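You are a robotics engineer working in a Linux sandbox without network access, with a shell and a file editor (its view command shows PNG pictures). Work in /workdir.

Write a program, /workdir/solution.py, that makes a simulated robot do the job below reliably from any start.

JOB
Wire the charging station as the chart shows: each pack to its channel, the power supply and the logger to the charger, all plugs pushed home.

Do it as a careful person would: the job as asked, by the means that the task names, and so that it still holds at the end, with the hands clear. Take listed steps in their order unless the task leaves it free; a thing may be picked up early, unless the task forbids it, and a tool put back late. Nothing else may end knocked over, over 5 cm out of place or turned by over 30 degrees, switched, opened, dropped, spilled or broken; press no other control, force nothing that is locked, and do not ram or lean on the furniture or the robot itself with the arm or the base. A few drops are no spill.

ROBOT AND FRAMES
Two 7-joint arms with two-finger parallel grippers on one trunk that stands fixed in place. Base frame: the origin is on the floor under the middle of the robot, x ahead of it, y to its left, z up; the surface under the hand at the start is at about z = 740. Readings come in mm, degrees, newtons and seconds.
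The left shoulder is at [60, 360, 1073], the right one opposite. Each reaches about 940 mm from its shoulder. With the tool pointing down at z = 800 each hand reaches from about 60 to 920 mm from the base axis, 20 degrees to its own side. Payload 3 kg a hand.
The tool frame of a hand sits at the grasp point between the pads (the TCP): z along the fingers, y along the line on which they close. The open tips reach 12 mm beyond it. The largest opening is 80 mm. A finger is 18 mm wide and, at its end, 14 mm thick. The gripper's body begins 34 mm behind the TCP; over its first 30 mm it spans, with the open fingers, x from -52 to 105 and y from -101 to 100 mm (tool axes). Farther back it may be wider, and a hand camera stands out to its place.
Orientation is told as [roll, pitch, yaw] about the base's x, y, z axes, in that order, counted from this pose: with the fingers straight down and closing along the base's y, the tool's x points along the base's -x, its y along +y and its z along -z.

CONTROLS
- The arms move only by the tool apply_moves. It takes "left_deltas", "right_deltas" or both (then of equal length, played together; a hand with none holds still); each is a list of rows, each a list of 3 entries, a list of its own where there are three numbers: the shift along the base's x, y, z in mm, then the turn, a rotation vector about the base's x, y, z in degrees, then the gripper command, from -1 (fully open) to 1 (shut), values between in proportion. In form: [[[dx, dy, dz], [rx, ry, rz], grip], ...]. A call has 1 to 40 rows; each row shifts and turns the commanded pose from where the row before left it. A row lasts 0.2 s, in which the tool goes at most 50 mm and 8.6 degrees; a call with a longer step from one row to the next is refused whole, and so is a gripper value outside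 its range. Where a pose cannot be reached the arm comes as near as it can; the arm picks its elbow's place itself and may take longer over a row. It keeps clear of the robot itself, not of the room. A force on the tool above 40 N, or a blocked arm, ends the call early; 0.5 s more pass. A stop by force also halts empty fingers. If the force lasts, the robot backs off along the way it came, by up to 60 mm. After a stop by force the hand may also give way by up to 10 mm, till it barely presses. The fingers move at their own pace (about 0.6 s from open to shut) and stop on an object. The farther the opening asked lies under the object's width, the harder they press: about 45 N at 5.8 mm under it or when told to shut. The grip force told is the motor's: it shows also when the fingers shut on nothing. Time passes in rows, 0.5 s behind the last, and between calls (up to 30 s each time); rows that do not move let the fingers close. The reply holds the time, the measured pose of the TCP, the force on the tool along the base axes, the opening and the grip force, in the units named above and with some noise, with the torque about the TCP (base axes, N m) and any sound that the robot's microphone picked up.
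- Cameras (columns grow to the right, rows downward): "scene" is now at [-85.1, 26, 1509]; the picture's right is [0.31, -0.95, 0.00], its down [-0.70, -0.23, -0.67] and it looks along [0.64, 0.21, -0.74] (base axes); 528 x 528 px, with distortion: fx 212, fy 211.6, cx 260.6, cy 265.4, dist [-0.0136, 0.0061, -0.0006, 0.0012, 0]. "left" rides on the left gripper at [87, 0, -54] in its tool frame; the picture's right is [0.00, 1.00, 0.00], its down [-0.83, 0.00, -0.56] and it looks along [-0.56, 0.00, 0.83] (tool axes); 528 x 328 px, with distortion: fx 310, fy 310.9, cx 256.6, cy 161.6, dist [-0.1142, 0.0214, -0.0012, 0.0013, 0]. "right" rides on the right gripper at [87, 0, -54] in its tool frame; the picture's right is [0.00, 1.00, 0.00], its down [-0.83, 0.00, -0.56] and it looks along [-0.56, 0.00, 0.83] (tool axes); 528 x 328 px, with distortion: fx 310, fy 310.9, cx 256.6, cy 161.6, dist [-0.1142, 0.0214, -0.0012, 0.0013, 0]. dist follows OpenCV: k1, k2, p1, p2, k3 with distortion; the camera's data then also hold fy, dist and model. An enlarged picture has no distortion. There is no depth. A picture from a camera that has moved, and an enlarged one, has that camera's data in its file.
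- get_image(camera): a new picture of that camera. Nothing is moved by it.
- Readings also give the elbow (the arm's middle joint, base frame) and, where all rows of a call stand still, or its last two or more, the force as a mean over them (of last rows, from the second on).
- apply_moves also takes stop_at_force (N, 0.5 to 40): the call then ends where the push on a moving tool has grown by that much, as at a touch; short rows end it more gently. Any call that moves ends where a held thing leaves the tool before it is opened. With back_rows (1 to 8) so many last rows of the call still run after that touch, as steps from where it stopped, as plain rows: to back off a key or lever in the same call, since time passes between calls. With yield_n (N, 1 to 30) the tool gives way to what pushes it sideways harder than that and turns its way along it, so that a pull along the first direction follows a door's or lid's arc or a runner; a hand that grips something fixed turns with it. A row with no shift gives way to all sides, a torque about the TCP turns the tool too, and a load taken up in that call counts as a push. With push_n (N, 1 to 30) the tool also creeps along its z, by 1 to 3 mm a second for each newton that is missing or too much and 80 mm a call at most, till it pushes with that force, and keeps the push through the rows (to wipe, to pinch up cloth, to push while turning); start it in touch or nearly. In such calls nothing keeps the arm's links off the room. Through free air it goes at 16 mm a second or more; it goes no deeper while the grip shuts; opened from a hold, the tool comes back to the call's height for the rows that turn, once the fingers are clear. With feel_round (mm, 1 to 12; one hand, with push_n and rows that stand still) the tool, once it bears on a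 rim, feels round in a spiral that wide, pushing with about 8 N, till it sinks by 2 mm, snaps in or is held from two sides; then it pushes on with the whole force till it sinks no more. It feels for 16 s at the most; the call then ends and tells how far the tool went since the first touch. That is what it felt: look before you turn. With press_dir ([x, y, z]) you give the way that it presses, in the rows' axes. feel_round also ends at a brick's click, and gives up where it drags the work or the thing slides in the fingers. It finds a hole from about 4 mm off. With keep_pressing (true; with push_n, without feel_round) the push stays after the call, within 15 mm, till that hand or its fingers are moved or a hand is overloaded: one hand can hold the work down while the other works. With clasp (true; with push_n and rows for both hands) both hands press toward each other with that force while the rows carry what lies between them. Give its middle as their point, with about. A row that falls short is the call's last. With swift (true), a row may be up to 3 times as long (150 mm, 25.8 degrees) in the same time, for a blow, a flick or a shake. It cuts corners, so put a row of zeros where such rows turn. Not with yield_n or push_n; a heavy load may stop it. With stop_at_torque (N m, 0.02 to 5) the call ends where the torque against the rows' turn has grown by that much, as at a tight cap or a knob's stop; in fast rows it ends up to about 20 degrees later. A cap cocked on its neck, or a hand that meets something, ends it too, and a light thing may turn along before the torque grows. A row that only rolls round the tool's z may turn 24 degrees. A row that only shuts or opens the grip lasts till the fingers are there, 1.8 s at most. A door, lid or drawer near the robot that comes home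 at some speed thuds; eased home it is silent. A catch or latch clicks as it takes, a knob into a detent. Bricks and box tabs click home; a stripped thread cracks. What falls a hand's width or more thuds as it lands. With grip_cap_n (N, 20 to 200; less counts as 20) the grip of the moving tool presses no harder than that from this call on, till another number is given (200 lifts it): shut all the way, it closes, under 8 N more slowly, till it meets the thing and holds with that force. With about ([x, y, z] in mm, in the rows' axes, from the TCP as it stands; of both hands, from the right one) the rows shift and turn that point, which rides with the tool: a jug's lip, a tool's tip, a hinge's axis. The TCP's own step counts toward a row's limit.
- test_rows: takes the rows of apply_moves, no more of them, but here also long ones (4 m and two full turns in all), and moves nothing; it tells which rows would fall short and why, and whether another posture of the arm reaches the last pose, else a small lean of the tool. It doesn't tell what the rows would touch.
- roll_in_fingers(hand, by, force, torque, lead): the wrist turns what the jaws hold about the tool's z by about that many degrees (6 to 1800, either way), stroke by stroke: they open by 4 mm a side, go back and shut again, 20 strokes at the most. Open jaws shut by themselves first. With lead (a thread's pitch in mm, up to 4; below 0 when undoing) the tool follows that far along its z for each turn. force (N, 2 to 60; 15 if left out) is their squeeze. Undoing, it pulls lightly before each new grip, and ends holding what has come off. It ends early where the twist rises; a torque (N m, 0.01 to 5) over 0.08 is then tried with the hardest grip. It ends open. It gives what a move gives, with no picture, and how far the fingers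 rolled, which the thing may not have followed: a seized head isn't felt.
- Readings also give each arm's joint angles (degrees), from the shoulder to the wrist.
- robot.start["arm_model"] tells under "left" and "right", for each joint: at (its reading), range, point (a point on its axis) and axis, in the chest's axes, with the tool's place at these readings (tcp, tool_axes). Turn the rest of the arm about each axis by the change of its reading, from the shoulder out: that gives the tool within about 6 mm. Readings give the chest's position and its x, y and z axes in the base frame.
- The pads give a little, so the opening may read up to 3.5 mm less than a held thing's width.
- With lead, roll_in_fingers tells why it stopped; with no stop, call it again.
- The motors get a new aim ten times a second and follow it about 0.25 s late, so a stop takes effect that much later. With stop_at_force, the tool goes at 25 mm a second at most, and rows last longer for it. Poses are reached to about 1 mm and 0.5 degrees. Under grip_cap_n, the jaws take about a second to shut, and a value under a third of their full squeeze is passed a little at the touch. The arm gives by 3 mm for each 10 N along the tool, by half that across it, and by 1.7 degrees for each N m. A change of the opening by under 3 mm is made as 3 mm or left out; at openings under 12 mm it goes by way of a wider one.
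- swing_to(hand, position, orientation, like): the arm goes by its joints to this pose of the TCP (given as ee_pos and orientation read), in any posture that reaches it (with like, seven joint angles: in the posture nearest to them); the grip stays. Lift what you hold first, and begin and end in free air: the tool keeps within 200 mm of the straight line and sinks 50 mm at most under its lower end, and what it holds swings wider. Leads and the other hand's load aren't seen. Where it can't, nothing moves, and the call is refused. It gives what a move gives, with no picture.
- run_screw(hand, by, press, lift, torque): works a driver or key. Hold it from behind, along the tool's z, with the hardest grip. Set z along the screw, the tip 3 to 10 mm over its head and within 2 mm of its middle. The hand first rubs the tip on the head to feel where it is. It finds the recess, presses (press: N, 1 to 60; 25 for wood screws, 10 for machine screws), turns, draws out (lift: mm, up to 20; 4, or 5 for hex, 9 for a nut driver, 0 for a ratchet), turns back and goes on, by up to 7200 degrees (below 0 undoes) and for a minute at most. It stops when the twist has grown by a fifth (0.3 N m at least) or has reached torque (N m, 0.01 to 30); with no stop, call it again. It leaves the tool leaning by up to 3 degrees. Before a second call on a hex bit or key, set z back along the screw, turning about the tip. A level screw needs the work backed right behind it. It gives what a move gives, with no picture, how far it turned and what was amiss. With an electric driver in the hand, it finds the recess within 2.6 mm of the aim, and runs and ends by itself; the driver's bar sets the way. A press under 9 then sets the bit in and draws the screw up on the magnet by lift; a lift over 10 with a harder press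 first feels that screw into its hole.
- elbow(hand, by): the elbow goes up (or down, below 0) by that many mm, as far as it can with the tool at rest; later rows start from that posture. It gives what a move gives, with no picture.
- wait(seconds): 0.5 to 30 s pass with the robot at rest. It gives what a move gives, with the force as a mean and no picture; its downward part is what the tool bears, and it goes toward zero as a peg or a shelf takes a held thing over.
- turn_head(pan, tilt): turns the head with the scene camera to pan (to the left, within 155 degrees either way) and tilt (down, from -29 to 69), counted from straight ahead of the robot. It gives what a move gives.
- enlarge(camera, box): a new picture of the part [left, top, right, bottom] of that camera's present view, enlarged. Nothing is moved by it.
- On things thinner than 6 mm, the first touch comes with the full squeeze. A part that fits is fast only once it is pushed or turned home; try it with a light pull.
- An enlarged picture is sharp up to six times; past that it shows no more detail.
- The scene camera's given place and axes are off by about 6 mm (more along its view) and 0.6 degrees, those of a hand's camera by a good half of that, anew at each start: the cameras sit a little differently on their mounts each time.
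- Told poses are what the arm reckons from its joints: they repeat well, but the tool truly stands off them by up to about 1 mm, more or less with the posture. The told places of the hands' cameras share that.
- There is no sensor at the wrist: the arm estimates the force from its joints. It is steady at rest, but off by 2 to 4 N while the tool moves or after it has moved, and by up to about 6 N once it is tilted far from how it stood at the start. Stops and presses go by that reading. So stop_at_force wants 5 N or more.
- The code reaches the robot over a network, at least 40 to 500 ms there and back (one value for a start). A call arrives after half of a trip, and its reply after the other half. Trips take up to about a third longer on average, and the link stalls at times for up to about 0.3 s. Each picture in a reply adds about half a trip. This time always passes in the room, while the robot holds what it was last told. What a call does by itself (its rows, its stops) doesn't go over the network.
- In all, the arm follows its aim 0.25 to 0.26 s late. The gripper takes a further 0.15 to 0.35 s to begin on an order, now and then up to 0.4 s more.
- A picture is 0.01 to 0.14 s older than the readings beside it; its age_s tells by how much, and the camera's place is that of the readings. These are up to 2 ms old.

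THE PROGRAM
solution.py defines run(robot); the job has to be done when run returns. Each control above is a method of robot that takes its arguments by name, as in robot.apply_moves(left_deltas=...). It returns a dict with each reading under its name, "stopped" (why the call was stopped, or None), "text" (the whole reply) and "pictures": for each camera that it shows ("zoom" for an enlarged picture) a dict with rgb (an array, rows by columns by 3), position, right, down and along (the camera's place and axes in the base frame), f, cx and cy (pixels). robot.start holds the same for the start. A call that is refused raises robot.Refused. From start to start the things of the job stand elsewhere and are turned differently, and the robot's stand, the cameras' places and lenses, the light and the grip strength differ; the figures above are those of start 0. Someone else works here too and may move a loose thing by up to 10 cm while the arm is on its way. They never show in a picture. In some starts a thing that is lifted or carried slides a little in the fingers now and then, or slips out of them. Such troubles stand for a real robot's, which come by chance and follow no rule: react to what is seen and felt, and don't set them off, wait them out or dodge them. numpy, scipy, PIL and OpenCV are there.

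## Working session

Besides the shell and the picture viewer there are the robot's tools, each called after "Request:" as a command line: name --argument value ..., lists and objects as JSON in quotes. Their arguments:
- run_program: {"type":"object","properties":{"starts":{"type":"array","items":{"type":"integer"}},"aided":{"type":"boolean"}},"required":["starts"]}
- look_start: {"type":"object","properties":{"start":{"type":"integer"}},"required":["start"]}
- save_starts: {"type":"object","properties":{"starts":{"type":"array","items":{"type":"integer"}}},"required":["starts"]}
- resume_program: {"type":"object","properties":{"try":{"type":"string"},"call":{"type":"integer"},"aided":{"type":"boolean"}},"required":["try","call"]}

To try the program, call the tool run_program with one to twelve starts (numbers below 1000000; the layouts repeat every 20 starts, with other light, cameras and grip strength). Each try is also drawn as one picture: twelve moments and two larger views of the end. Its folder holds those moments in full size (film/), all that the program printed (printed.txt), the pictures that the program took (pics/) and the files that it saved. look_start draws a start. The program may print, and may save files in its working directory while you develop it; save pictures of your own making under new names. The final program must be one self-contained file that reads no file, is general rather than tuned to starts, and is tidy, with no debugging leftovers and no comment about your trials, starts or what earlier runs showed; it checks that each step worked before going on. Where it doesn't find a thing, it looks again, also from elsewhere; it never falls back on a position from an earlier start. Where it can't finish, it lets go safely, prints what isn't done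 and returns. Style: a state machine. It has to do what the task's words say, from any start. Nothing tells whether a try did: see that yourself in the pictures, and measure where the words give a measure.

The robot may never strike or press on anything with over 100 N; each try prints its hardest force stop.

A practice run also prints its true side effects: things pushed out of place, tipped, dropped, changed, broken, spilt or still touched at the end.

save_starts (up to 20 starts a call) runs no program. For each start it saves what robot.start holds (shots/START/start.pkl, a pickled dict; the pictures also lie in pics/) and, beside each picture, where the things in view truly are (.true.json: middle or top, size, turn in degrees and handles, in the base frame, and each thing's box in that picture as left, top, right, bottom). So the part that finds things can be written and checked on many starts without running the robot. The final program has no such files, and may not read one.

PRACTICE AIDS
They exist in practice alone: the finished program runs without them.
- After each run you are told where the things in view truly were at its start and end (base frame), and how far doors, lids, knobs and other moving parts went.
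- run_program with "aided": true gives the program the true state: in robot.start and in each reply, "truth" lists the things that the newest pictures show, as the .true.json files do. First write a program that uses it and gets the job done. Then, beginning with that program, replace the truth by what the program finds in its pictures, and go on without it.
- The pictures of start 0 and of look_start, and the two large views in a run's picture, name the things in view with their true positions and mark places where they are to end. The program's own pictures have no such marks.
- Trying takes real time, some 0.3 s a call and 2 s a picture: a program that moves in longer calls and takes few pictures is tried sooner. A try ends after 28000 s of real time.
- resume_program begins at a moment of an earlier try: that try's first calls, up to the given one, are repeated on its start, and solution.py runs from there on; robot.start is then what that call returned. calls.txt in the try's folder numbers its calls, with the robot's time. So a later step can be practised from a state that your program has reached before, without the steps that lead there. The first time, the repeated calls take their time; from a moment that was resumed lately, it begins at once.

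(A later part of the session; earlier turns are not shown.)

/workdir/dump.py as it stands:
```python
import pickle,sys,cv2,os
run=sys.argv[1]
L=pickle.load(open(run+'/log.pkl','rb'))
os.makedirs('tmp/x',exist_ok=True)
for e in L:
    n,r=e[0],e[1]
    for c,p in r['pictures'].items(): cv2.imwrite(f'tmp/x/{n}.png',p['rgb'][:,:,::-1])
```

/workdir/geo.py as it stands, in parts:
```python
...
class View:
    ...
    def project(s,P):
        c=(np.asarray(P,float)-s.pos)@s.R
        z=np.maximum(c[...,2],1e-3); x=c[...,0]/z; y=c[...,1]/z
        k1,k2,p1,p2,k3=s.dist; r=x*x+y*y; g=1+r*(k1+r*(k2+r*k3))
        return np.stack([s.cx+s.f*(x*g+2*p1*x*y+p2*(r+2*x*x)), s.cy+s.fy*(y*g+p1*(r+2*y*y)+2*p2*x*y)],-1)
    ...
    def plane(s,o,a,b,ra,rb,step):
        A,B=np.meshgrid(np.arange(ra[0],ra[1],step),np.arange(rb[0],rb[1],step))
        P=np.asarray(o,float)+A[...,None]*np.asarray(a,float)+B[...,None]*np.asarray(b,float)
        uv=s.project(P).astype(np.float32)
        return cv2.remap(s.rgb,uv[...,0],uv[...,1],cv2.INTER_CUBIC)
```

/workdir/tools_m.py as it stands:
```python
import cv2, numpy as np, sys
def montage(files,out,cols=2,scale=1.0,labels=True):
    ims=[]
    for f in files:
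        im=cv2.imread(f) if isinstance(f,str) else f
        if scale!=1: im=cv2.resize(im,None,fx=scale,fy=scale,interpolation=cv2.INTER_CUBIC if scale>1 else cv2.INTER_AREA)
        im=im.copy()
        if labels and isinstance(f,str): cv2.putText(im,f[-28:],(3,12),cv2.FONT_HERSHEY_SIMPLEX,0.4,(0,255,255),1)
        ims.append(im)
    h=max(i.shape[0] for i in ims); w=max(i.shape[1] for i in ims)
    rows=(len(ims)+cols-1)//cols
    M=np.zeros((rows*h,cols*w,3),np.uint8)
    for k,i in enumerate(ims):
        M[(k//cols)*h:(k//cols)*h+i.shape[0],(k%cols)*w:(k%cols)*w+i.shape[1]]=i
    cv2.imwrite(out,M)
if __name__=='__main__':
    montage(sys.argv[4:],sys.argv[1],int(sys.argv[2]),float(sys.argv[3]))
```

View /workdir/tmp/a.png

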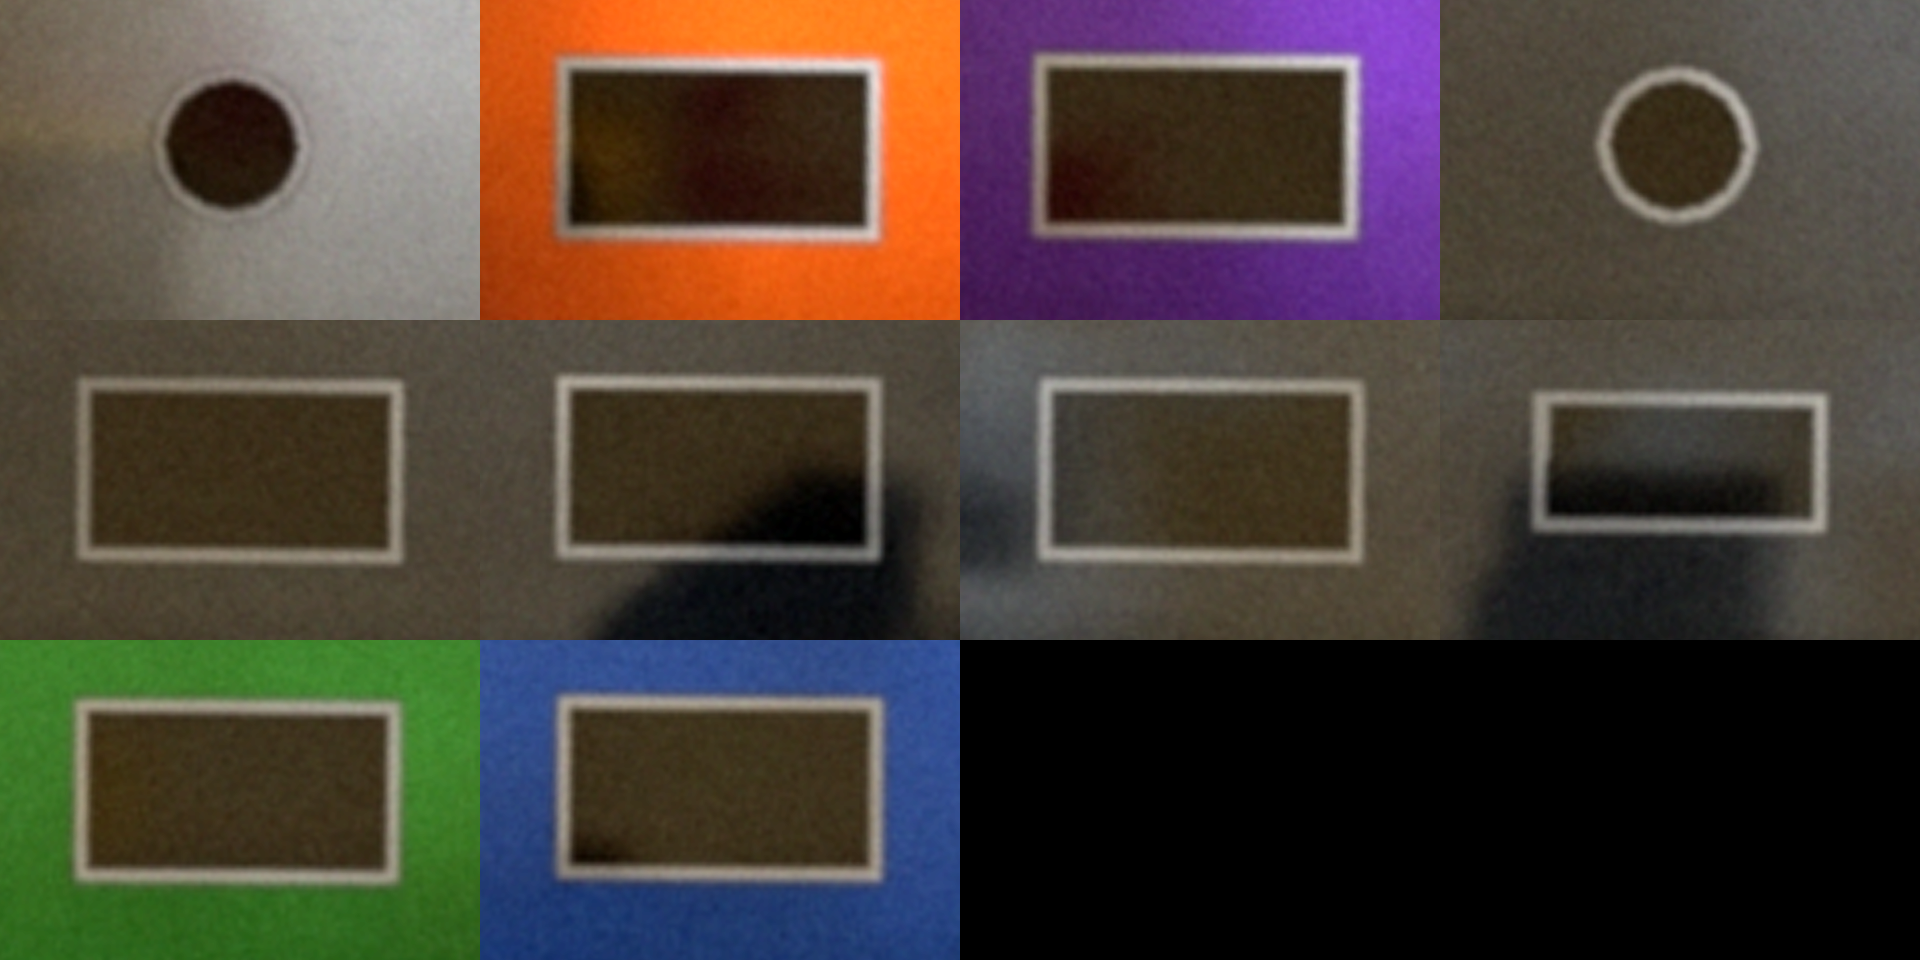

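```bash
cd /workdir; cat >> geo.py <<'E'
OFFS=np.array([295,225,165,100,60,20,-20,-60,-100,-165,-225,-295.])
KINDS=['black','yellow','yellow','black','yellow','yellow','yellow','yellow','white','yellow','yellow','white']
HOLE={'yellow':(15.0,7.9),'white':(13.4,5.7),'black':(6.6,6.6)}
def rim_template(kind,step):
    w,h=HOLE[kind]; n=int((w/2+1.6)/step); m=int((h/2+1.6)/step)
    a,b=np.meshgrid(np.arange(-n,n+1)*step,np.arange(-m,m+1)*step)
    d=np.hypot(a,b)-w/2 if kind=='black' else np.maximum(abs(a)-w/2,abs(b)-h/2)
    rim=np.exp(-((d-0.3)/0.35)**2); ins=np.exp(-((d+0.7)/0.35)**2)
    return (rim/rim.sum()-ins/ins.sum()).astype(np.float32)
def find_socket(v,P,left,kind,reach=4,step=0.1):
    w,h=HOLE[kind]; ra=w/2+1.6+reach; rb=h/2+1.6+reach
    cs=v.project([P+np.array(left)*a+np.array([0,0,b]) for a in(-ra,ra) for b in(-rb,rb)])
    H,W=v.rgb.shape[:2]
    if cs.min()<0 or cs[:,0].max()>W-1 or cs[:,1].max()>H-1: return None
    im=v.plane(P,left,[0,0,1],(-ra,ra),(-rb,rb),step)
    g=np.log(im.min(2).astype(np.float32)+8)
    T=rim_template(kind,step)
    S=cv2.matchTemplate(g,T,cv2.TM_CCORR)
    j,i=np.unravel_index(S.argmax(),S.shape)
    if not(0<i<S.shape[1]-1 and 0<j<S.shape[0]-1): return None
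    sub=lambda a,b,c:0.5*(a-c)/(a-2*b+c)
    a=-ra+(i+sub(*S[j,i-1:i+2])+T.shape[1]//2)*step; b=-rb+(j+sub(*S[j-1:j+2,i])+T.shape[0]//2)*step
    return P+np.array(left)*a+np.array([0,0,b]),float(S[j,i])
E
cat > ba0.py <<'E'
import pickle,numpy as np,cv2,copy
from geo import *
from scipy.optimize import least_squares
L=pickle.load(open('runs/004_start0/log.pkl','rb'))
V={e[0]:View(list(e[1]['pictures'].values())[0]) for e in L if e[0].startswith('sock')}
L=pickle.load(open('runs/002_start0/log.pkl','rb'))
V.update({e[0]:View(list(e[1]['pictures'].values())[0]) for e in L if e[0].startswith('l')})
obs=[]
for n,v in V.items():
    for k in range(12):
        P=np.array([751,172+OFFS[k],774.5])
        r=find_socket(v,P,[0,1,0],KINDS[k],3)
        if r and r[1]>0.3: obs.append((n,k,v.project(r[0]),r[1]))
print(len(obs))
def mod(v,x):
    w=copy.copy(v); w.pos=v.pos+v.R@x[:3]; w.R=v.R@Rot.from_rotvec(np.radians(x[3:6])).as_matrix(); return w
def res(x):
    P=x[6:].reshape(12,3); out=[]
    W={n:mod(v,x) for n,v in V.items()}
    for n,k,uv,s in obs: out+=list((W[n].project(P[k])-uv)*160/W[n].f/0.15)
    return np.r_[out,x[:3]/2,x[3:6]/0.25]
x0=np.r_[np.zeros(6),np.c_[np.full(12,751),172+OFFS,np.full(12,774.5)].ravel()]
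r=least_squares(res,x0,loss='soft_l1')
np.set_printoptions(precision=2,suppress=True)
print(r.x[:6]);P=r.x[6:].reshape(12,3);print(np.c_[P,P[:,1]-OFFS])
e=r.fun[:-6].reshape(-1,2)*0.15
for o,ee in list(zip(obs,e))[::3]: print(o[0],o[1],round(o[3],2),ee)
print(np.median(abs(e),0))
E
python3 ba0.py
```

```text
77
[-0.57 -2.67  0.42  0.23 -0.07 -0.4 ]
[[ 749.32  466.92  772.36  171.92]
 [ 749.    396.81  772.51  171.81]
 [ 748.8   336.73  772.61  171.73]
 [ 749.03  271.63  772.33  171.63]
 [ 748.97  231.55  772.29  171.55]
 [ 749.    191.53  772.29  171.53]
 [ 748.86  151.55  772.25  171.55]
 [ 748.57  111.53  772.41  171.53]
 [ 748.6    71.49  772.37  171.49]
 [ 748.55    6.57  772.31  171.57]
 [ 748.49  -53.51  772.36  171.49]
 [ 696.26 -101.53  790.27  193.47]]
sock480_full 0 0.91 [-0.02  0.  ]
sock420_full 0 0.96 [0.07 0.01]
sock420 1 1.55 [0.01 0.06]
sock360_full 2 0.79 [-0.07  0.15]
sock360 2 1.33 [-0.22 -0.04]
sock300_full 3 0.79 [ 0.1  -0.18]
sock300 2 1.19 [-0.15 -0.15]
sock240_full 3 0.76 [0.07 0.2 ]
sock240_full 6 0.61 [0.15 0.13]
sock180_full 3 0.6 [0.1  0.19]
sock180_full 6 0.81 [0.2  0.11]
sock180 5 1.24 [-0.09  0.05]
sock120_full 5 0.5 [-0.05 -0.07]
sock120_full 8 0.83 [0.08 0.19]
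sock120 7 0.86 [-0.06  0.01]
sock60_full 8 0.73 [ 0.16 -0.22]
sock60 8 1.03 [-0.04 -0.3 ]
sock0_full 9 0.85 [-0.01  0.09]
sock-60_full 8 0.62 [-0.01 -0.13]
sock-60_full 11 0.94 [-0.  0.]
l480 1 0.69 [-0.06  0.28]
l380 1 0.71 [0.62 0.09]
lz380 1 1.3 [ 0.02 -0.18]
l280 2 0.62 [-0.02  0.08]
l280 5 0.63 [-0.09 -0.17]
lz280 3 1.35 [ 0.01 -0.05]
[0.08 0.13]
```

```bash
cd /workdir; cat > m1.py <<'E'
import pickle,numpy as np,cv2,copy
from geo import *
L=pickle.load(open('runs/004_start0/log.pkl','rb'))
V={e[0]:View(list(e[1]['pictures'].values())[0]) for e in L}
def mod(v,x):
    w=copy.copy(v); w.pos=v.pos+v.R@x[:3]; w.R=v.R@Rot.from_rotvec(np.radians(x[3:6])).as_matrix(); return w
X=np.array([-0.57,-2.67,0.42,0.23,-0.07,-0.4])
def grid(im,ra,rb,step,g=10):
    im=im.copy(); o=im.copy()
    for a in np.arange(np.ceil(ra[0]/g)*g,ra[1],g):
        x=int((a-ra[0])/step); cv2.line(o,(x,0),(x,im.shape[0]),(0,255,255),1)
        if a%(2*g)==0: cv2.putText(im,str(int(a)),(x,10),0,0.35,(255,255,0))
    for b in np.arange(np.ceil(rb[0]/g)*g,rb[1],g):
        y=int((b-rb[0])/step); cv2.line(o,(0,y),(im.shape[1],y),(0,255,255),1); cv2.putText(im,str(int(b)),(0,y),0,0.35,(255,255,0))
    return cv2.addWeighted(im,0.75,o,0.25,0)
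if __name__=='__main__':
    a=grid(mod(V['hand1z'],X).plane([550.1,0.3,899.7],[-1,0,0],[0,0,-1],(-70,130),(-110,20),0.25),(-70,130),(-110,20),0.25)
    b=grid(mod(V['hand2z'],X).plane([549.9,0.7,899.9],[1,0,0],[0,0,-1],(-120,120),(-110,20),0.25),(-120,120),(-110,20),0.25)
    S=pickle.load(open('shots/0/start.pkl','rb'))
    L2=pickle.load(open('runs/002_start0/log.pkl','rb')); V2={e[0]:View(list(e[1]['pictures'].values())[0]) for e in L2}
    c=grid(mod(V2['l380'],X).plane([749,171.5,740],[0,1,0],[0,0,-1],(60,340),(-80,10),0.25),(60,340),(-80,10),0.25)
    d=grid(mod(V['hand2z_full'],X*0).plane([749,171.5,740],[0,1,0],[0,0,-1],(60,220),(-80,10),0.25),(60,220),(-80,10),0.25)*0
    e=grid(V2['chart'].plane([749,171.5,740],[0,1,0],[0,0,-1],(-340,210),(-80,20),0.3125),(-340,210),(-80,20),0.3125)
    cv2.imwrite('tmp/a.png',np.vstack([np.hstack([a,b]),np.hstack([c,d]),e])[:,:,::-1])
E
python3 m1.py
```

```text
(no output)
```

View /workdir/tmp/a.png

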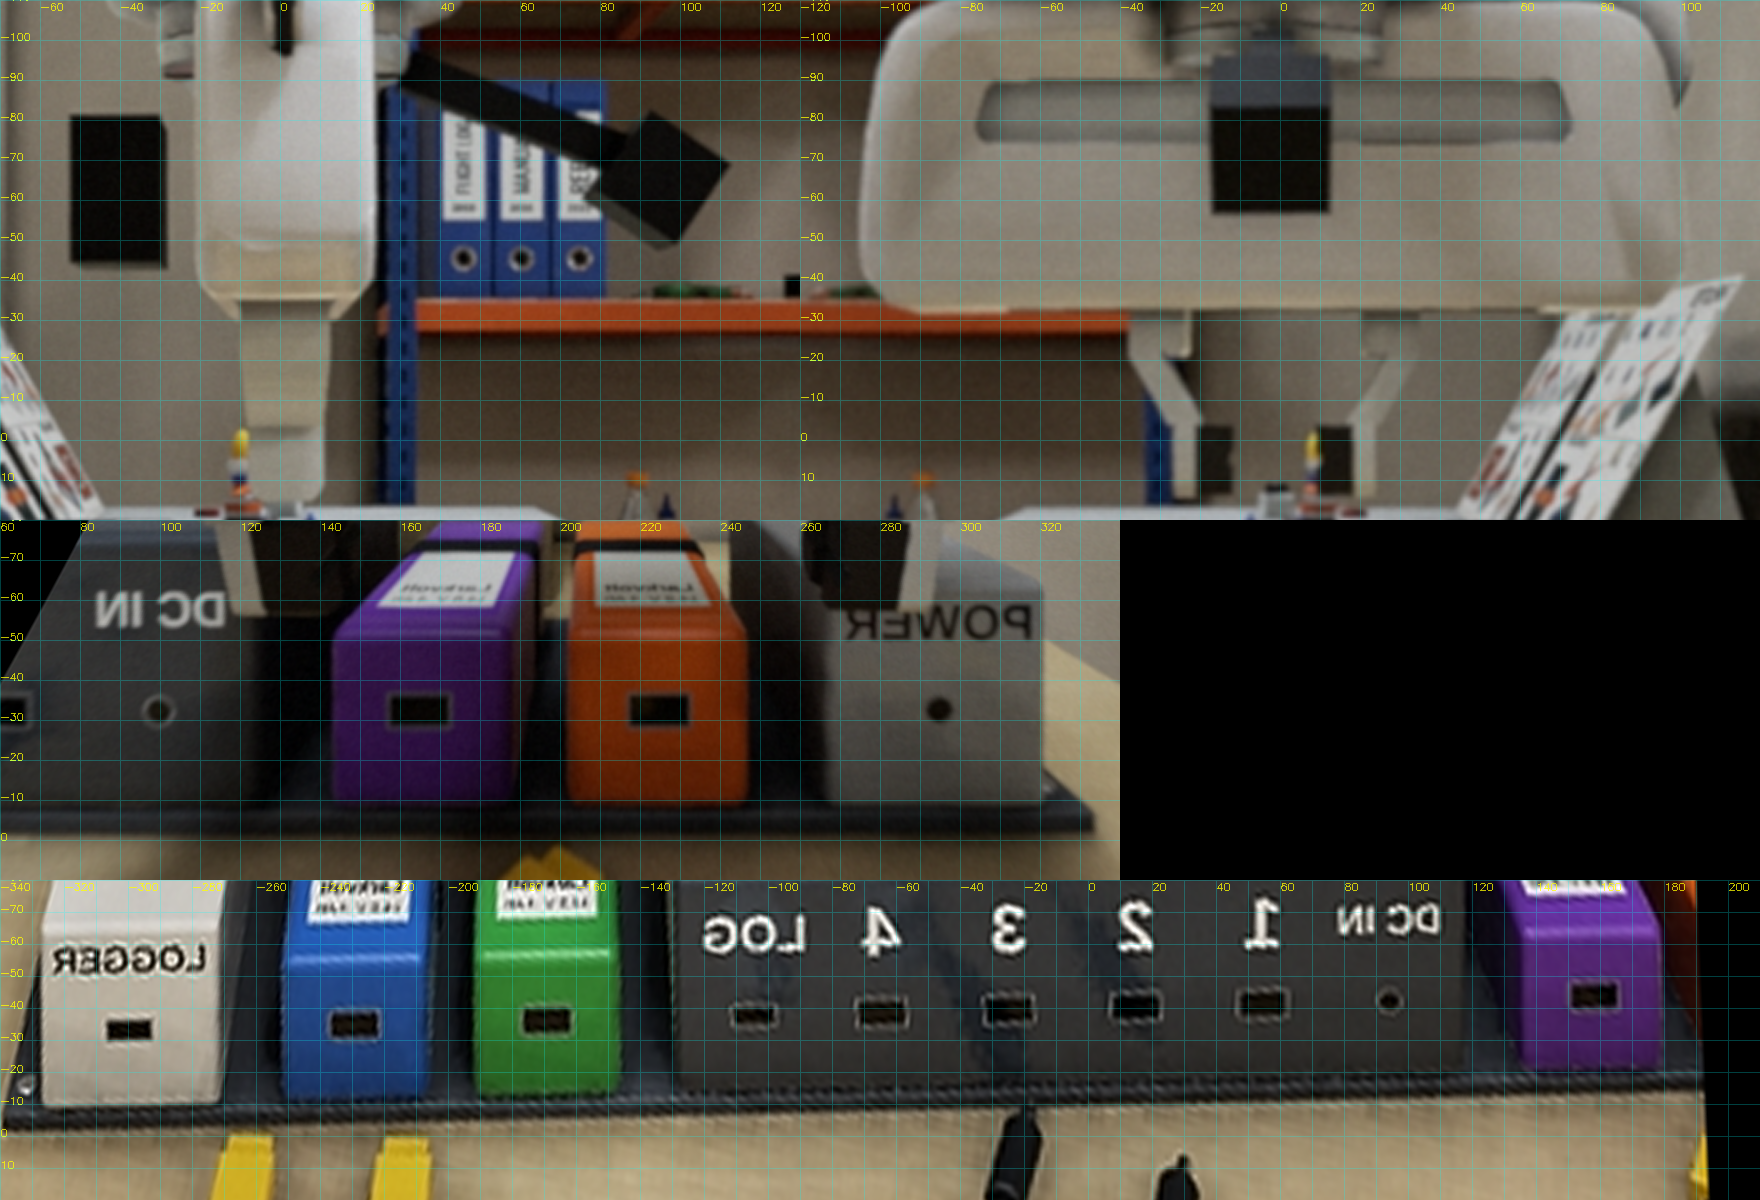

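```bash
cd /workdir; cat > exp_head.py <<'E'
import numpy as np, pickle, time
from scipy.spatial.transform import Rotation as Rot
R0=np.diag([-1.,1,-1])
def ori(o): return Rot.from_euler('xyz',o,degrees=True).as_matrix()@R0
def G(w): return float(np.clip(1-w/40,-1,1))
class A:
    def __init__(s,robot):
        s.r=robot; s.last=robot.start; s.log=[]; s.g={'left':-1,'right':-1}
    def pose(s,h): return np.array(s.last[h+'_ee_pos']),ori(s.last[h+'_orientation'])
    def show(s,h,tag):
        l=s.last
        extra=[x for x in l['text'].split('\n') if not x.startswith(('t:','left_','right_','chest','head')) and 'joints allow' not in x]
        print(tag,l[h+'_ee_pos'],l[h+'_orientation'],'w',l[h+'_width'],l[h+'_finger_force'],'F',l[h+'_wrist_force'],l['stopped'],extra)
    def rows(s,h,rows,tag='rows',**kw):
        s.last=s.r.apply_moves(**{h+'_deltas':rows},**kw); s.show(h,tag); return s.last
    def go(s,h,p,o,w=None,step=40,hold=2,**kw):
        if w is not None: s.g[h]=G(w)
        g=s.g[h]
        p0,Ra=s.pose(h); d=np.array(p,float)-p0
        rv=Rot.from_matrix(ori(o)@Ra.T).as_rotvec(degrees=True)
        n=int(max(1,np.ceil(np.linalg.norm(d)/step),np.ceil(np.linalg.norm(rv)/7)))
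        return s.rows(h,[[(d/n).tolist(),(rv/n).tolist(),g]]*n+[[[0,0,0],[0,0,0],g]]*hold,'go %s'%np.round(p,1),**kw)
    def fine(s,h,p,o,tol=0.35):
        for k in range(4):
            if np.linalg.norm(s.pose(h)[0]-p)<tol: break
            s.go(h,p,o)
    def grip(s,h,w,**kw):
        s.g[h]=G(w); return s.rows(h,[[[0,0,0],[0,0,0],s.g[h]]]*3,'grip',**kw)
    def zoom(s,name,h,box=None):
        r=s.r.enlarge(camera=h,box=box) if box else s.r.get_image(camera=h)
        s.log.append((name,r,s.last)); return r
    def near(s,r,P):
        t=min([t for t in r['truth'] if 'plug' in t['name']],key=lambda t:np.linalg.norm(np.array(t['centre'])-P)); print('   truth',t); return t
E
cat exp_head.py > solution.py; cat >> solution.py <<'E'
def one(a,h,C,S,tag,off=(0,0),mode='feel',tilt=15):
    a.go(h,np.array([C[0]-10,C[1],840]),(0,-10,0),w=36)
    r=a.zoom(tag+'_pre',h); t=a.near(r,C); C=np.array(t['centre']); hd=t['yaw']+90
    u=np.array([np.cos(np.radians(hd)),np.sin(np.radians(hd)),0])
    P=C-7*u; P[2]=740+14.7; o=(0,-tilt,hd)
    a.go(h,P+[0,0,25],o); a.fine(h,P+[0,0,25],o,0.6)
    a.go(h,P,o,step=10); a.fine(h,P,o,0.6)
    a.zoom(tag+'_open',h,[190,228,330,328])
    a.grip(h,0)
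    r=a.zoom(tag+'_shut',h,[190,228,330,328]); a.near(r,C)
    a.go(h,P+[0,0,50],o,step=15)
    r=a.zoom(tag+'_up',h,[190,228,330,328]); a.near(r,P+[0,0,45])
    o=(0,-tilt,0)
    Q=np.array(S)+[-16-8-6,off[0],8.7+off[1]]
    a.go(h,Q+[-10,0,25],o,step=20)
    r=a.zoom(tag+'_before',h); a.near(r,Q)
    a.go(h,Q,o,step=10); a.fine(h,Q,o)
    r=a.zoom(tag+'_at',h,[190,228,330,328]); a.near(r,Q)
    g=a.g[h]
    if mode=='feel':
        a.rows(h,[[[0,0,0],[0,0,0],g]]*10,'feel',push_n=28,press_dir=[1,0,0],feel_round=4)
    else:
        for k in range(22):
            l=a.rows(h,[[[1,0,0],[0,0,0],g]]+[[[0,0,0],[0,0,0],g]]*2,'step')
            if l[h+'_wrist_force'][0]<-30 or l['stopped']: break
    r=a.zoom(tag+'_in',h,[190,228,330,328]); a.near(r,Q)
    a.rows(h,[[[0,0,0],[0,0,0],g]]*3,'rest')
    a.grip(h,26)
    a.go(h,a.pose(h)[0]+[-8,0,30],o,step=10)
    r=a.zoom(tag+'_after',h); a.near(r,Q)
    a.go(h,a.pose(h)[0]+[-20,0,50],o)
def run(robot):
    a=A(robot)
    a.go('right',(500,-330,1000),(0,0,0))
    try:
        one(a,'left',(687,526,746),(749,396.7,772.3),'y1',mode='step')
        one(a,'left',(702,480,746),(749,191.5,772.3),'y2',mode='feel')
        one(a,'left',(675,126,746),(748.7,71.5,772.3),'w1',mode='step')
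    finally:
        pickle.dump(a.log,open('log.pkl','wb'))
E
```

```text
(no output)
```

Request:
run_program --starts '[0]' --aided true

```text
start 0: the program ran to its end; ended at 142 s after 118 calls; force stops 6, the hardest at 62 N; side effects: none; picture: runs/005_start0/film.png
truly, at the start (base frame, mm): black power lead middle [603.0, 141.0, 743.0]; black power plug middle [709.0, 198.0, 746.0], turned -67.0 degrees; black power plug middle [728.0, 154.0, 746.0], turned -67.0 degrees; red charging lead middle [580.0, 466.0, 743.0]; yellow charging plug middle [687.0, 526.0, 746.0], turned -72.0 degrees; yellow charging plug middle [702.0, 480.0, 746.0], turned -72.0 degrees; red charging lead middle [608.0, 318.0, 743.0]; yellow charging plug middle [690.0, 409.0, 746.0], turned -53.0 degrees; yellow charging plug middle [719.0, 371.0, 746.0], turned -53.0 degrees; red charging lead middle [532.0, 33.0, 743.0]; yellow charging plug middle [655.0, 35.0, 746.0], turned -99.0 degrees; yellow charging plug middle [646.0, -12.0, 746.0], turned -98.0 degrees; red charging lead middle [600.0, -62.0, 743.0]; yellow charging plug middle [719.0, -33.0, 746.0], turned -88.0 degrees; yellow charging plug middle [721.0, -81.0, 746.0], turned -88.0 degrees; white data lead middle [569.0, 64.0, 744.0]
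truly, at the end (base frame, mm): black power lead middle [603.0, 140.0, 743.0]; black power plug middle [710.0, 197.0, 746.0], turned -67.0 degrees; black power plug middle [728.0, 154.0, 746.0], turned -67.0 degrees; red charging lead middle [623.0, 184.0, 752.0]; yellow charging plug middle [741.0, 195.0, 772.0], turned -90.0 degrees; red charging lead middle [604.0, 305.0, 743.0]; red charging lead middle [532.0, 33.0, 743.0]; yellow charging plug middle [655.0, 35.0, 746.0], turned -99.0 degrees; yellow charging plug middle [646.0, -12.0, 746.0], turned -98.0 degrees; red charging lead middle [600.0, -62.0, 743.0]; yellow charging plug middle [719.0, -33.0, 746.0], turned -88.0 degrees; yellow charging plug middle [721.0, -81.0, 746.0], turned -88.0 degrees; white data lead middle [569.0, 64.0, 744.0]; white data plug middle [675.0, 126.0, 746.0], turned -72.0 degrees; white data plug middle [692.0, 81.0, 746.0], turned -70.0 degrees; wiring chart middle [931.0, 151.0, 911.0], turned -93.0 degrees
-15.1, 0.0] w 0.0 34.6 F [-0.4, 1.4, -0.9] None ['stops so far: 6, the hardest at 62 N']
step [729.1, 72.0, 781.4] [0.1, -15.1, 0.0] w 0.0 35.0 F [-0.3, 1.4, -1.8] None ['stops so far: 6, the hardest at 62 N']
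step [730.4, 71.5, 781.5] [0.1, -15.1, 0.0] w 0.0 34.5 F [-0.8, 1.5, -1.4] None ['stops so far: 6, the hardest at 62 N']
step [731.3, 71.8, 781.6] [0.1, -15.1, 0.0] w 0.0 34.6 F [-0.5, 1.6, -1.7] None ['stops so far: 6, the hardest at 62 N']
step [732.3, 71.9, 781.6] [0.1, -15.1, 0.0] w 0.0 34.6 F [-0.7, 1.4, -2.4] None ['stops so far: 6, the hardest at 62 N']
step [733.5, 71.5, 781.3] [0.1, -15.1, 0.0] w 0.0 34.8 F [-0.4, 1.3, -1.8] None ['stops so far: 6, the hardest at 62 N']
step [734.4, 71.8, 781.3] [0.1, -15.1, 0.0] w 0.0 35.1 F [-0.4, 0.7, -1.7] None ['stops so far: 6, the hardest at 62 N']
step [734.9, 71.7, 781.6] [0.1, -15.1, 0.0] w 0.0 34.7 F [0.4, 0.0, -1.6] None ['stops so far: 6, the hardest at 62 N']
step [735.6, 72.1, 781.4] [0.1, -15.1, 0.0] w 0.0 35.1 F [0.8, -0.1, -2.1] None ['stops so far: 6, the hardest at 62 N']
step [737.4, 71.5, 781.5] [0.1, -15.2, 0.0] w 0.0 34.6 F [0.4, -0.4, -2.5] None ['stops so far: 6, the hardest at 62 N']
step [738.1, 71.6, 781.4] [0.1, -15.2, 0.0] w 0.0 34.5 F [0.4, -0.5, -1.8] None ['stops so far: 6, the hardest at 62 N']
step [738.3, 71.6, 781.4] [0.1, -15.1, -0.1] w 0.0 34.5 F [-2.1, -0.8, -1.6] None ['stops so far: 6, the hardest at 62 N']
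step [738.3, 71.7, 781.4] [-0.3, -14.9, 0.0] w 0.0 34.9 F [-7.1, 1.0, -0.2] None ['stops so far: 6, the hardest at 62 N']
step [738.3, 71.7, 781.4] [-0.3, -14.8, 0.0] w 0.0 34.6 F [-9.8, 0.8, 0.5] None ['stops so far: 6, the hardest at 62 N']
   truth {'name': 'yellow charging plug', 'centre': [655.0, 35.0, 746.0], 'size': [17.0, 12.0, 34.0], 'yaw': -99.0, 'tilt': 88, 'foot_top_z': [740.0, 753.0]}
rest [738.3, 71.7, 781.4] [-0.3, -14.8, 0.0] w 0.0 34.1 F [-9.6, 1.0, 0.2] None ['stops so far: 6, the hardest at 62 N']
grip [738.2, 71.6, 781.4] [-0.3, -14.8, 0.0] w 26.0 0.0 F [-1.6, -0.3, -0.4] None ['stops so far: 6, the hardest at 62 N']
go [730.2  71.6 811.4] [733.3, 71.7, 811.9] [-0.1, -15.2, 0.0] w 26.0 0.0 F [1.7, -1.0, -1.1] None ['stops so far: 6, the hardest at 62 N']
   truth {'name': 'white data plug', 'centre': [675.0, 126.0, 746.0], 'size': [17.0, 12.0, 35.0], 'yaw': -72.0, 'tilt': 90, 'foot_top_z': [740.0, 752.0]}
go [713.3  71.7 861.9] [713.2, 71.8, 861.4] [-0.1, -15.2, 0.0] w 26.0 0.0 F [1.6, -0.3, -1.2] None ['stops so far: 6, the hardest at 62 N']
```

```bash
cd /workdir; cut -c1-260 runs/005_start0/printed.txt | sed "s/'stops so far: [0-9]*, the hardest at [0-9]* N'//" | head -112
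```

```text
go [ 500 -330 1000] [499.6, -329.7, 1000.2] [0.0, 0.0, 0.1] w 80.0 0.1 F [0.1, 2.4, -0.8] None []
go [677 526 840] [676.5, 526.2, 839.6] [0.1, -9.9, 0.1] w 35.6 0.1 F [0.7, -0.3, -1.5] None []
   truth {'name': 'yellow charging plug', 'centre': [687.0, 526.0, 746.0], 'size': [17.0, 12.0, 34.0], 'yaw': -72.0, 'tilt': 90, 'foot_top_z': [740.0, 752.0]}
go [680.3 523.8 779.7] [681.3, 524.1, 780.1] [-0.1, -15.1, 17.8] w 35.6 0.0 F [1.7, -0.4, -1.2] None []
go [680.3 523.8 779.7] [679.7, 523.7, 778.8] [-0.1, -15.1, 18.3] w 35.6 0.1 F [1.4, -0.9, -1.0] None []
go [680.3 523.8 779.7] [680.7, 523.8, 780.3] [0.4, -15.1, 17.7] w 35.6 0.1 F [0.8, -1.2, -1.1] None []
go [680.3 523.8 779.7] [679.9, 523.8, 780.0] [-0.1, -15.1, 17.8] w 35.6 0.1 F [0.8, -0.8, -1.5] None []
go [680.3 523.8 754.7] [680.2, 523.3, 754.5] [-0.2, -14.8, 18.2] w 35.6 0.0 F [0.6, -0.9, -0.8] None []
grip [680.1, 523.3, 754.4] [-0.2, -14.8, 18.2] w 16.0 44.9 F [0.4, -0.8, -0.9] None []
   truth {'name': 'yellow charging plug', 'centre': [687.0, 527.0, 746.0], 'size': [17.0, 12.0, 34.0], 'yaw': -72.0, 'tilt': 90, 'foot_top_z': [740.0, 752.0]}
go [680.3 523.8 804.7] [681.0, 523.8, 804.7] [-0.1, -14.8, 18.2] w 16.0 45.1 F [0.9, -0.2, -1.6] None []
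   truth {'name': 'yellow charging plug', 'centre': [687.0, 527.0, 796.0], 'size': [17.0, 12.0, 34.0], 'yaw': -72.0, 'tilt': 90, 'foot_top_z': [790.0, 802.0]}
go [709.  396.7 806. ] [708.6, 395.9, 806.2] [0.1, -15.2, 0.0] w 16.0 44.7 F [0.5, -0.1, -1.6] None []
   truth {'name': 'yellow charging plug', 'centre': [716.0, 397.0, 798.0], 'size': [17.0, 12.0, 34.0], 'yaw': -90.0, 'tilt': 90, 'foot_top_z': [792.0, 804.0]}
go [719.  396.7 781. ] [719.6, 397.0, 781.2] [0.1, -15.2, 0.0] w 16.0 45.0 F [-0.2, 0.2, -1.2] None []
go [719.  396.7 781. ] [718.9, 397.0, 780.8] [-0.1, -14.7, 0.1] w 16.0 45.4 F [0.1, 0.4, -1.3] None []
go [719.  396.7 781. ] [718.8, 396.8, 780.8] [0.1, -15.2, 0.0] w 16.0 44.8 F [0.3, 0.1, -1.6] None []
   truth {'name': 'yellow charging plug', 'centre': [726.0, 398.0, 773.0], 'size': [17.0, 12.0, 34.0], 'yaw': -90.0, 'tilt': 91, 'foot_top_z': [767.0, 779.0]}
step [719.9, 397.3, 780.6] [0.1, -15.2, 0.0] w 16.0 45.0 F [-0.3, -0.3, -1.7] None []
step [721.1, 396.7, 780.6] [0.1, -15.2, 0.0] w 16.0 44.5 F [-0.4, 0.3, -1.7] None []
step [721.8, 397.2, 780.7] [0.1, -15.2, 0.0] w 16.0 44.6 F [0.0, 0.6, -1.8] None []
step [722.2, 397.1, 781.1] [0.1, -15.2, 0.0] w 16.0 45.1 F [0.3, 0.6, -2.3] None []
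step [723.7, 396.4, 781.0] [0.1, -15.2, 0.0] w 16.0 44.9 F [0.7, 0.1, -2.0] None []
step [724.6, 396.7, 781.1] [0.1, -15.2, 0.0] w 16.0 45.1 F [0.7, 0.0, -2.1] None []
step [725.5, 397.1, 781.1] [0.1, -15.2, 0.0] w 16.0 45.0 F [0.1, 0.3, -1.8] None []
step [725.6, 397.1, 781.0] [0.1, -15.1, -0.1] w 16.0 44.8 F [-2.5, -0.2, -1.4] None []
step [725.7, 397.1, 780.9] [0.1, -15.0, 0.0] w 16.0 45.1 F [-6.8, 0.7, 0.1] None []
step [725.7, 397.1, 780.9] [0.1, -14.9, -0.1] w 16.0 44.6 F [-9.6, 0.2, 1.0] None []
step [725.7, 397.1, 780.9] [0.1, -14.7, 0.0] w 16.0 45.2 F [-12.8, 1.2, 0.2] None []
step [725.7, 397.2, 780.9] [0.1, -14.8, -0.1] w 16.0 44.4 F [-16.4, 0.6, 2.8] None []
step [725.8, 397.3, 780.9] [0.1, -14.6, -0.4] w 16.0 45.2 F [-19.4, 0.2, 3.5] None []
step [725.8, 397.3, 780.9] [0.2, -14.5, -0.4] w 16.0 44.9 F [-23.4, 1.2, 4.7] None []
step [725.8, 397.3, 780.9] [0.2, -14.5, -0.4] w 16.0 45.2 F [-23.3, 1.1, 4.6] None []
step [725.8, 397.3, 780.9] [0.1, -14.3, -0.4] w 16.0 44.8 F [-25.4, 0.6, 3.7] None []
step [725.9, 397.4, 780.8] [0.1, -14.3, -0.5] w 16.0 44.9 F [-28.2, 0.0, 4.4] None []
step [725.9, 397.4, 780.7] [0.1, -14.2, -0.5] w 16.0 45.2 F [-32.2, 1.1, 5.5] None []
   truth {'name': 'yellow charging plug', 'centre': [733.0, 398.0, 772.0], 'size': [17.0, 12.0, 34.0], 'yaw': -90.0, 'tilt': 90, 'foot_top_z': [766.0, 778.0]}
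rest [725.9, 397.4, 780.6] [0.1, -14.2, -0.5] w 16.0 45.4 F [-31.9, 1.2, 5.2] None []
grip [725.9, 397.6, 779.4] [0.1, -14.2, -0.5] w 26.0 0.1 F [-0.3, 0.7, -1.9] None []
go [717.9 397.6 809.4] [728.8, 397.2, 810.7] [0.1, -15.8, 0.1] w 26.0 0.1 F [1.1, -0.5, -1.9] None []
   truth {'name': 'yellow charging plug', 'centre': [729.0, 400.0, 748.0], 'size': [17.0, 12.0, 34.0], 'yaw': -99.0, 'tilt': 78, 'foot_top_z': [738.0, 757.0]}
go [708.8 397.2 860.7] [708.1, 397.3, 861.2] [-0.2, -15.1, 0.1] w 26.0 0.0 F [1.5, 1.0, -1.7] None []
go [692 480 840] [692.6, 480.3, 840.2] [0.1, -10.0, 0.0] w 36.0 0.1 F [0.2, -0.6, -0.1] None []
   truth {'name': 'yellow charging plug', 'centre': [703.0, 480.0, 746.0], 'size': [17.0, 12.0, 34.0], 'yaw': -52.0, 'tilt': 90, 'foot_top_z': [740.0, 752.0]}
go [697.5 475.7 779.7] [697.3, 475.4, 779.9] [-0.2, -15.0, 38.2] w 36.0 0.1 F [0.5, -1.4, -2.7] None []
go [697.5 475.7 754.7] [697.8, 474.7, 756.3] [-0.6, -15.0, 37.7] w 36.0 0.0 F [1.0, -1.5, 2.7] None []
go [697.5 475.7 754.7] [697.6, 474.7, 756.3] [-0.6, -15.3, 38.0] w 36.0 0.0 F [-1.9, -2.3, 5.5] None []
go [697.5 475.7 754.7] [698.0, 475.1, 756.6] [-0.4, -15.3, 37.6] w 36.0 0.0 F [-1.5, -2.6, 8.0] None []
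go [697.5 475.7 754.7] [697.7, 474.9, 756.3] [-0.6, -15.1, 37.8] w 36.0 0.0 F [-3.9, -4.8, 10.7] None []
go [697.5 475.7 754.7] [697.8, 475.1, 756.6] [-0.4, -15.2, 37.7] w 36.0 0.0 F [-6.8, -3.5, 14.0] None []
grip [697.7, 474.9, 756.4] [-0.5, -15.0, 37.8] w 16.0 44.9 F [-9.0, -5.5, 14.6] None []
   truth {'name': 'yellow charging plug', 'centre': [703.0, 480.0, 746.0], 'size': [17.0, 12.0, 34.0], 'yaw': -52.0, 'tilt': 90, 'foot_top_z': [740.0, 752.0]}
go [697.5 475.7 804.7] [695.7, 478.9, 758.6] [0.9, -14.6, 38.6] w 16.0 44.9 F [1.5, -2.2, 0.2] stopped in row 3 (left hand): the force on the tool passed its limit at 40 N (the readings are from after the stop); the commanded pose is now the measured one ['sto
   truth {'name': 'yellow charging plug', 'centre': [701.0, 484.0, 749.0], 'size': [17.0, 12.0, 34.0], 'yaw': -51.0, 'tilt': 90, 'foot_top_z': [742.0, 755.0]}
go [709.  191.5 806. ] [710.0, 188.3, 806.8] [0.0, -15.3, -0.4] w 16.0 45.8 F [0.8, 1.1, -1.5] None []
   truth {'name': 'yellow charging plug', 'centre': [717.0, 189.0, 797.0], 'size': [17.0, 12.0, 34.0], 'yaw': -90.0, 'tilt': 90, 'foot_top_z': [790.0, 803.0]}
go [719.  191.5 781. ] [719.0, 191.4, 780.8] [-0.1, -14.9, 0.1] w 16.0 44.6 F [1.0, -0.5, -2.1] None []
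   truth {'name': 'yellow charging plug', 'centre': [726.0, 193.0, 770.0], 'size': [17.0, 12.0, 34.0], 'yaw': -90.0, 'tilt': 90, 'foot_top_z': [764.0, 776.0]}
feel [734.2, 194.5, 782.9] [0.2, -12.6, -0.1] w 16.0 45.2 F [-2.3, -0.2, -2.2] stopped in row 10 (left hand): it sank and bears again, or is held from two sides; the commanded pose is now the measured one ['the left tool went since the first touch: [8.4, 3.0, 
   truth {'name': 'yellow charging plug', 'centre': [741.0, 195.0, 772.0], 'size': [17.0, 12.0, 34.0], 'yaw': -90.0, 'tilt': 88, 'foot_top_z': [766.0, 779.0]}
rest [734.2, 194.4, 782.9] [0.2, -12.6, -0.1] w 16.0 44.6 F [-0.9, 0.0, -2.9] None []
grip [734.5, 194.3, 782.6] [0.2, -12.6, -0.1] w 26.0 0.2 F [0.7, 0.0, -2.1] None []
go [726.5 194.3 812.6] [726.8, 194.6, 812.2] [0.0, -15.1, 0.0] w 26.0 0.1 F [0.6, -0.7, -2.3] None []
   truth {'name': 'yellow charging plug', 'centre': [741.0, 195.0, 772.0], 'size': [17.0, 12.0, 34.0], 'yaw': -90.0, 'tilt': 88, 'foot_top_z': [766.0, 779.0]}
go [706.8 194.6 862.2] [707.1, 194.3, 862.4] [0.0, -15.2, 0.0] w 26.0 0.0 F [-0.7, -0.2, -1.1] None []
go [665 126 840] [664.7, 125.8, 839.9] [-0.1, -9.9, -0.2] w 36.0 0.0 F [2.5, -0.5, -1.0] None []
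   truth {'name': 'black power plug', 'centre': [728.0, 154.0, 746.0], 'size': [12.0, 12.0, 36.0], 'yaw': -67.0, 'tilt': 90, 'foot_top_z': [740.0, 753.0]}
go [721.6 151.3 779.7] [720.5, 150.7, 781.4] [-0.2, -14.6, 22.5] w 36.0 0.0 F [1.1, 0.5, -0.9] stopped in row 6 (left hand): the force on the tool passed its limit at 40 N (the readings are from after the stop); the commanded pose is now the measured one ['sto
go [721.6 151.3 779.7] [720.7, 150.9, 781.8] [0.0, -14.7, 22.6] w 36.0 0.0 F [-1.0, -0.6, 1.3] None []
go [721.6 151.3 779.7] [720.8, 151.1, 780.7] [-0.8, -15.3, 23.1] w 36.0 0.1 F [-1.7, -1.0, 2.8] None []
go [721.6 151.3 779.7] [721.2, 151.4, 781.5] [-0.3, -15.3, 22.7] w 36.0 0.2 F [-6.3, 0.5, 7.2] None []
go [721.6 151.3 779.7] [721.5, 150.6, 780.4] [-1.2, -15.2, 22.6] w 36.0 0.0 F [-0.1, -1.4, -0.4] stopped in row 3 (left hand): the force on the tool passed its limit at 40 N (the readings are from after the stop); the commanded pose is now the measured one ['s
go [721.6 151.3 754.7] [723.8, 149.3, 774.9] [-5.0, -16.3, 23.3] w 36.0 0.2 F [-11.5, 4.6, 29.0] None []
go [721.6 151.3 754.7] [725.6, 150.9, 774.9] [-6.8, -16.5, 22.9] w 36.0 0.0 F [2.2, 1.5, -1.7] stopped in row 2 (left hand): the force on the tool passed its limit at 59 N (the readings are from after the stop); the commanded pose is now the measured one ['sto
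go [721.6 151.3 754.7] [724.6, 149.9, 773.5] [-6.0, -16.3, 22.9] w 36.0 0.1 F [-0.5, 0.3, -1.0] stopped in row 1 (left hand): the force on the tool passed its limit at 40 N (the readings are from after the stop); the commanded pose is now the measured one ['st
go [721.6 151.3 754.7] [724.5, 149.8, 773.9] [-5.6, -16.1, 23.1] w 36.0 0.1 F [-10.8, 6.5, 26.9] None []
go [721.6 151.3 754.7] [725.5, 150.8, 774.7] [-8.2, -16.4, 23.3] w 36.0 0.0 F [2.5, 2.7, 0.0] stopped in row 2 (left hand): the force on the tool passed its limit at 62 N (the readings are from after the stop); the commanded pose is now the measured one ['stop
grip [725.3, 149.3, 774.1] [-5.6, -16.3, 23.1] w 0.0 34.9 F [1.1, -0.2, 0.6] None []
   truth {'name': 'black power plug', 'centre': [728.0, 154.0, 746.0], 'size': [12.0, 12.0, 36.0], 'yaw': -67.0, 'tilt': 90, 'foot_top_z': [740.0, 753.0]}
go [721.6 151.3 804.7] [721.7, 151.9, 803.6] [0.4, -15.1, 23.1] w 0.0 34.8 F [1.6, 0.6, -2.5] None []
   truth {'name': 'black power plug', 'centre': [728.0, 154.0, 746.0], 'size': [12.0, 12.0, 36.0], 'yaw': -67.0, 'tilt': 90, 'foot_top_z': [740.0, 753.0]}
go [708.7  71.5 806. ] [709.2, 71.1, 806.6] [-0.1, -14.7, 0.0] w 0.0 35.4 F [1.0, 0.0, -1.4] None []
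   truth {'name': 'yellow charging plug', 'centre': [655.0, 35.0, 746.0], 'size': [17.0, 12.0, 34.0], 'yaw': -99.0, 'tilt': 88, 'foot_top_z': [740.0, 753.0]}
go [718.7  71.5 781. ] [718.0, 71.3, 780.6] [0.1, -15.1, 0.0] w 0.0 34.8 F [1.4, 0.3, -1.1] None []
go [718.7  71.5 781. ] [718.8, 71.7, 780.7] [0.1, -15.1, 0.0] w 0.0 35.4 F [0.8, 0.5, -1.5] None []
go [718.7  71.5 781. ] [718.8, 71.7, 780.8] [0.1, -15.1, 0.0] w 0.0 34.8 F [0.9, 0.3, -1.5] None []
   truth {'name': 'yellow charging plug', 'centre': [655.0, 35.0, 746.0], 'size': [17.0, 12.0, 34.0], 'yaw': -99.0, 'tilt': 88, 'foot_top_z': [740.0, 753.0]}
step [719.8, 72.1, 781.8] [0.1, -15.2, 0.0] w 0.0 34.5 F [1.2, 0.0, -1.4] None []
step [721.0, 71.4, 781.7] [0.1, -15.1, 0.0] w 0.0 34.2 F [0.6, 0.6, -1.2] None []
step [722.2, 71.6, 781.8] [0.1, -15.1, 0.0] w 0.0 34.6 F [0.6, 1.0, -0.8] None []
step [723.0, 72.0, 781.7] [0.1, -15.1, 0.0] w 0.0 35.3 F [0.1, 1.0, -0.9] None []
step [724.1, 71.3, 781.8] [0.1, -15.2, 0.0] w 0.0 34.6 F [-0.1, 1.0, -0.5] None []
step [725.2, 71.6, 781.6] [0.1, -15.1, 0.0] w 0.0 34.6 F [-0.5, 0.8, -0.9] None []
step [726.0, 71.8, 781.5] [0.1, -15.1, 0.0] w 0.0 34.5 F [-0.4, 1.1, -0.6] None []
step [727.3, 71.4, 781.6] [0.1, -15.1, 0.0] w 0.0 34.8 F [-0.5, 1.1, -0.7] None []
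step [728.1, 71.6, 781.5] [0.1, -15.1, 0.0] w 0.0 34.6 F [-0.4, 1.4, -0.9] None []
step [729.1, 72.0, 781.4] [0.1, -15.1, 0.0] w 0.0 35.0 F [-0.3, 1.4, -1.8] None []
step [730.4, 71.5, 781.5] [0.1, -15.1, 0.0] w 0.0 34.5 F [-0.8, 1.5, -1.4] None []
step [731.3, 71.8, 781.6] [0.1, -15.1, 0.0] w 0.0 34.6 F [-0.5, 1.6, -1.7] None []
step [732.3, 71.9, 781.6] [0.1, -15.1, 0.0] w 0.0 34.6 F [-0.7, 1.4, -2.4] None []
step [733.5, 71.5, 781.3] [0.1, -15.1, 0.0] w 0.0 34.8 F [-0.4, 1.3, -1.8] None []
step [734.4, 71.8, 781.3] [0.1, -15.1, 0.0] w 0.0 35.1 F [-0.4, 0.7, -1.7] None []
step [734.9, 71.7, 781.6] [0.1, -15.1, 0.0] w 0.0 34.7 F [0.4, 0.0, -1.6] None []
step [735.6, 72.1, 781.4] [0.1, -15.1, 0.0] w 0.0 35.1 F [0.8, -0.1, -2.1] None []
step [737.4, 71.5, 781.5] [0.1, -15.2, 0.0] w 0.0 34.6 F [0.4, -0.4, -2.5] None []
step [738.1, 71.6, 781.4] [0.1, -15.2, 0.0] w 0.0 34.5 F [0.4, -0.5, -1.8] None []
step [738.3, 71.6, 781.4] [0.1, -15.1, -0.1] w 0.0 34.5 F [-2.1, -0.8, -1.6] None []
step [738.3, 71.7, 781.4] [-0.3, -14.9, 0.0] w 0.0 34.9 F [-7.1, 1.0, -0.2] None []
step [738.3, 71.7, 781.4] [-0.3, -14.8, 0.0] w 0.0 34.6 F [-9.8, 0.8, 0.5] None []
   truth {'name': 'yellow charging plug', 'centre': [655.0, 35.0, 746.0], 'size': [17.0, 12.0, 34.0], 'yaw': -99.0, 'tilt': 88, 'foot_top_z': [740.0, 753.0]}
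rest [738.3, 71.7, 781.4] [-0.3, -14.8, 0.0] w 0.0 34.1 F [-9.6, 1.0, 0.2] None []
grip [738.2, 71.6, 781.4] [-0.3, -14.8, 0.0] w 26.0 0.0 F [-1.6, -0.3, -0.4] None []
```

```bash
cd /workdir; python3 dump.py runs/005_start0; cd tmp/x; python3 ../../tools_m.py ../a.png 4 0.9 y1_pre.png y1_open.png y1_shut.png y1_up.png y1_before.png y1_at.png y1_in.png y1_after.png y2_pre.png y2_up.png y2_before.png y2_at.png y2_in.png y2_after.png w1_pre.png w1_after.png; grep feel ../../runs/005_start0/printed.txt
```

```text
feel [734.2, 194.5, 782.9] [0.2, -12.6, -0.1] w 16.0 45.2 F [-2.3, -0.2, -2.2] stopped in row 10 (left hand): it sank and bears again, or is held from two sides; the commanded pose is now the measured one ['the left tool went since the first touch: [8.4, 3.0, 2.1]', 'heard: snap', 'stops so far: 1, the hardest at 40 N', 'stopped in row 10 (left hand): it sank and bears again, or is held from two sides; the commanded pose is now the measured one']
```

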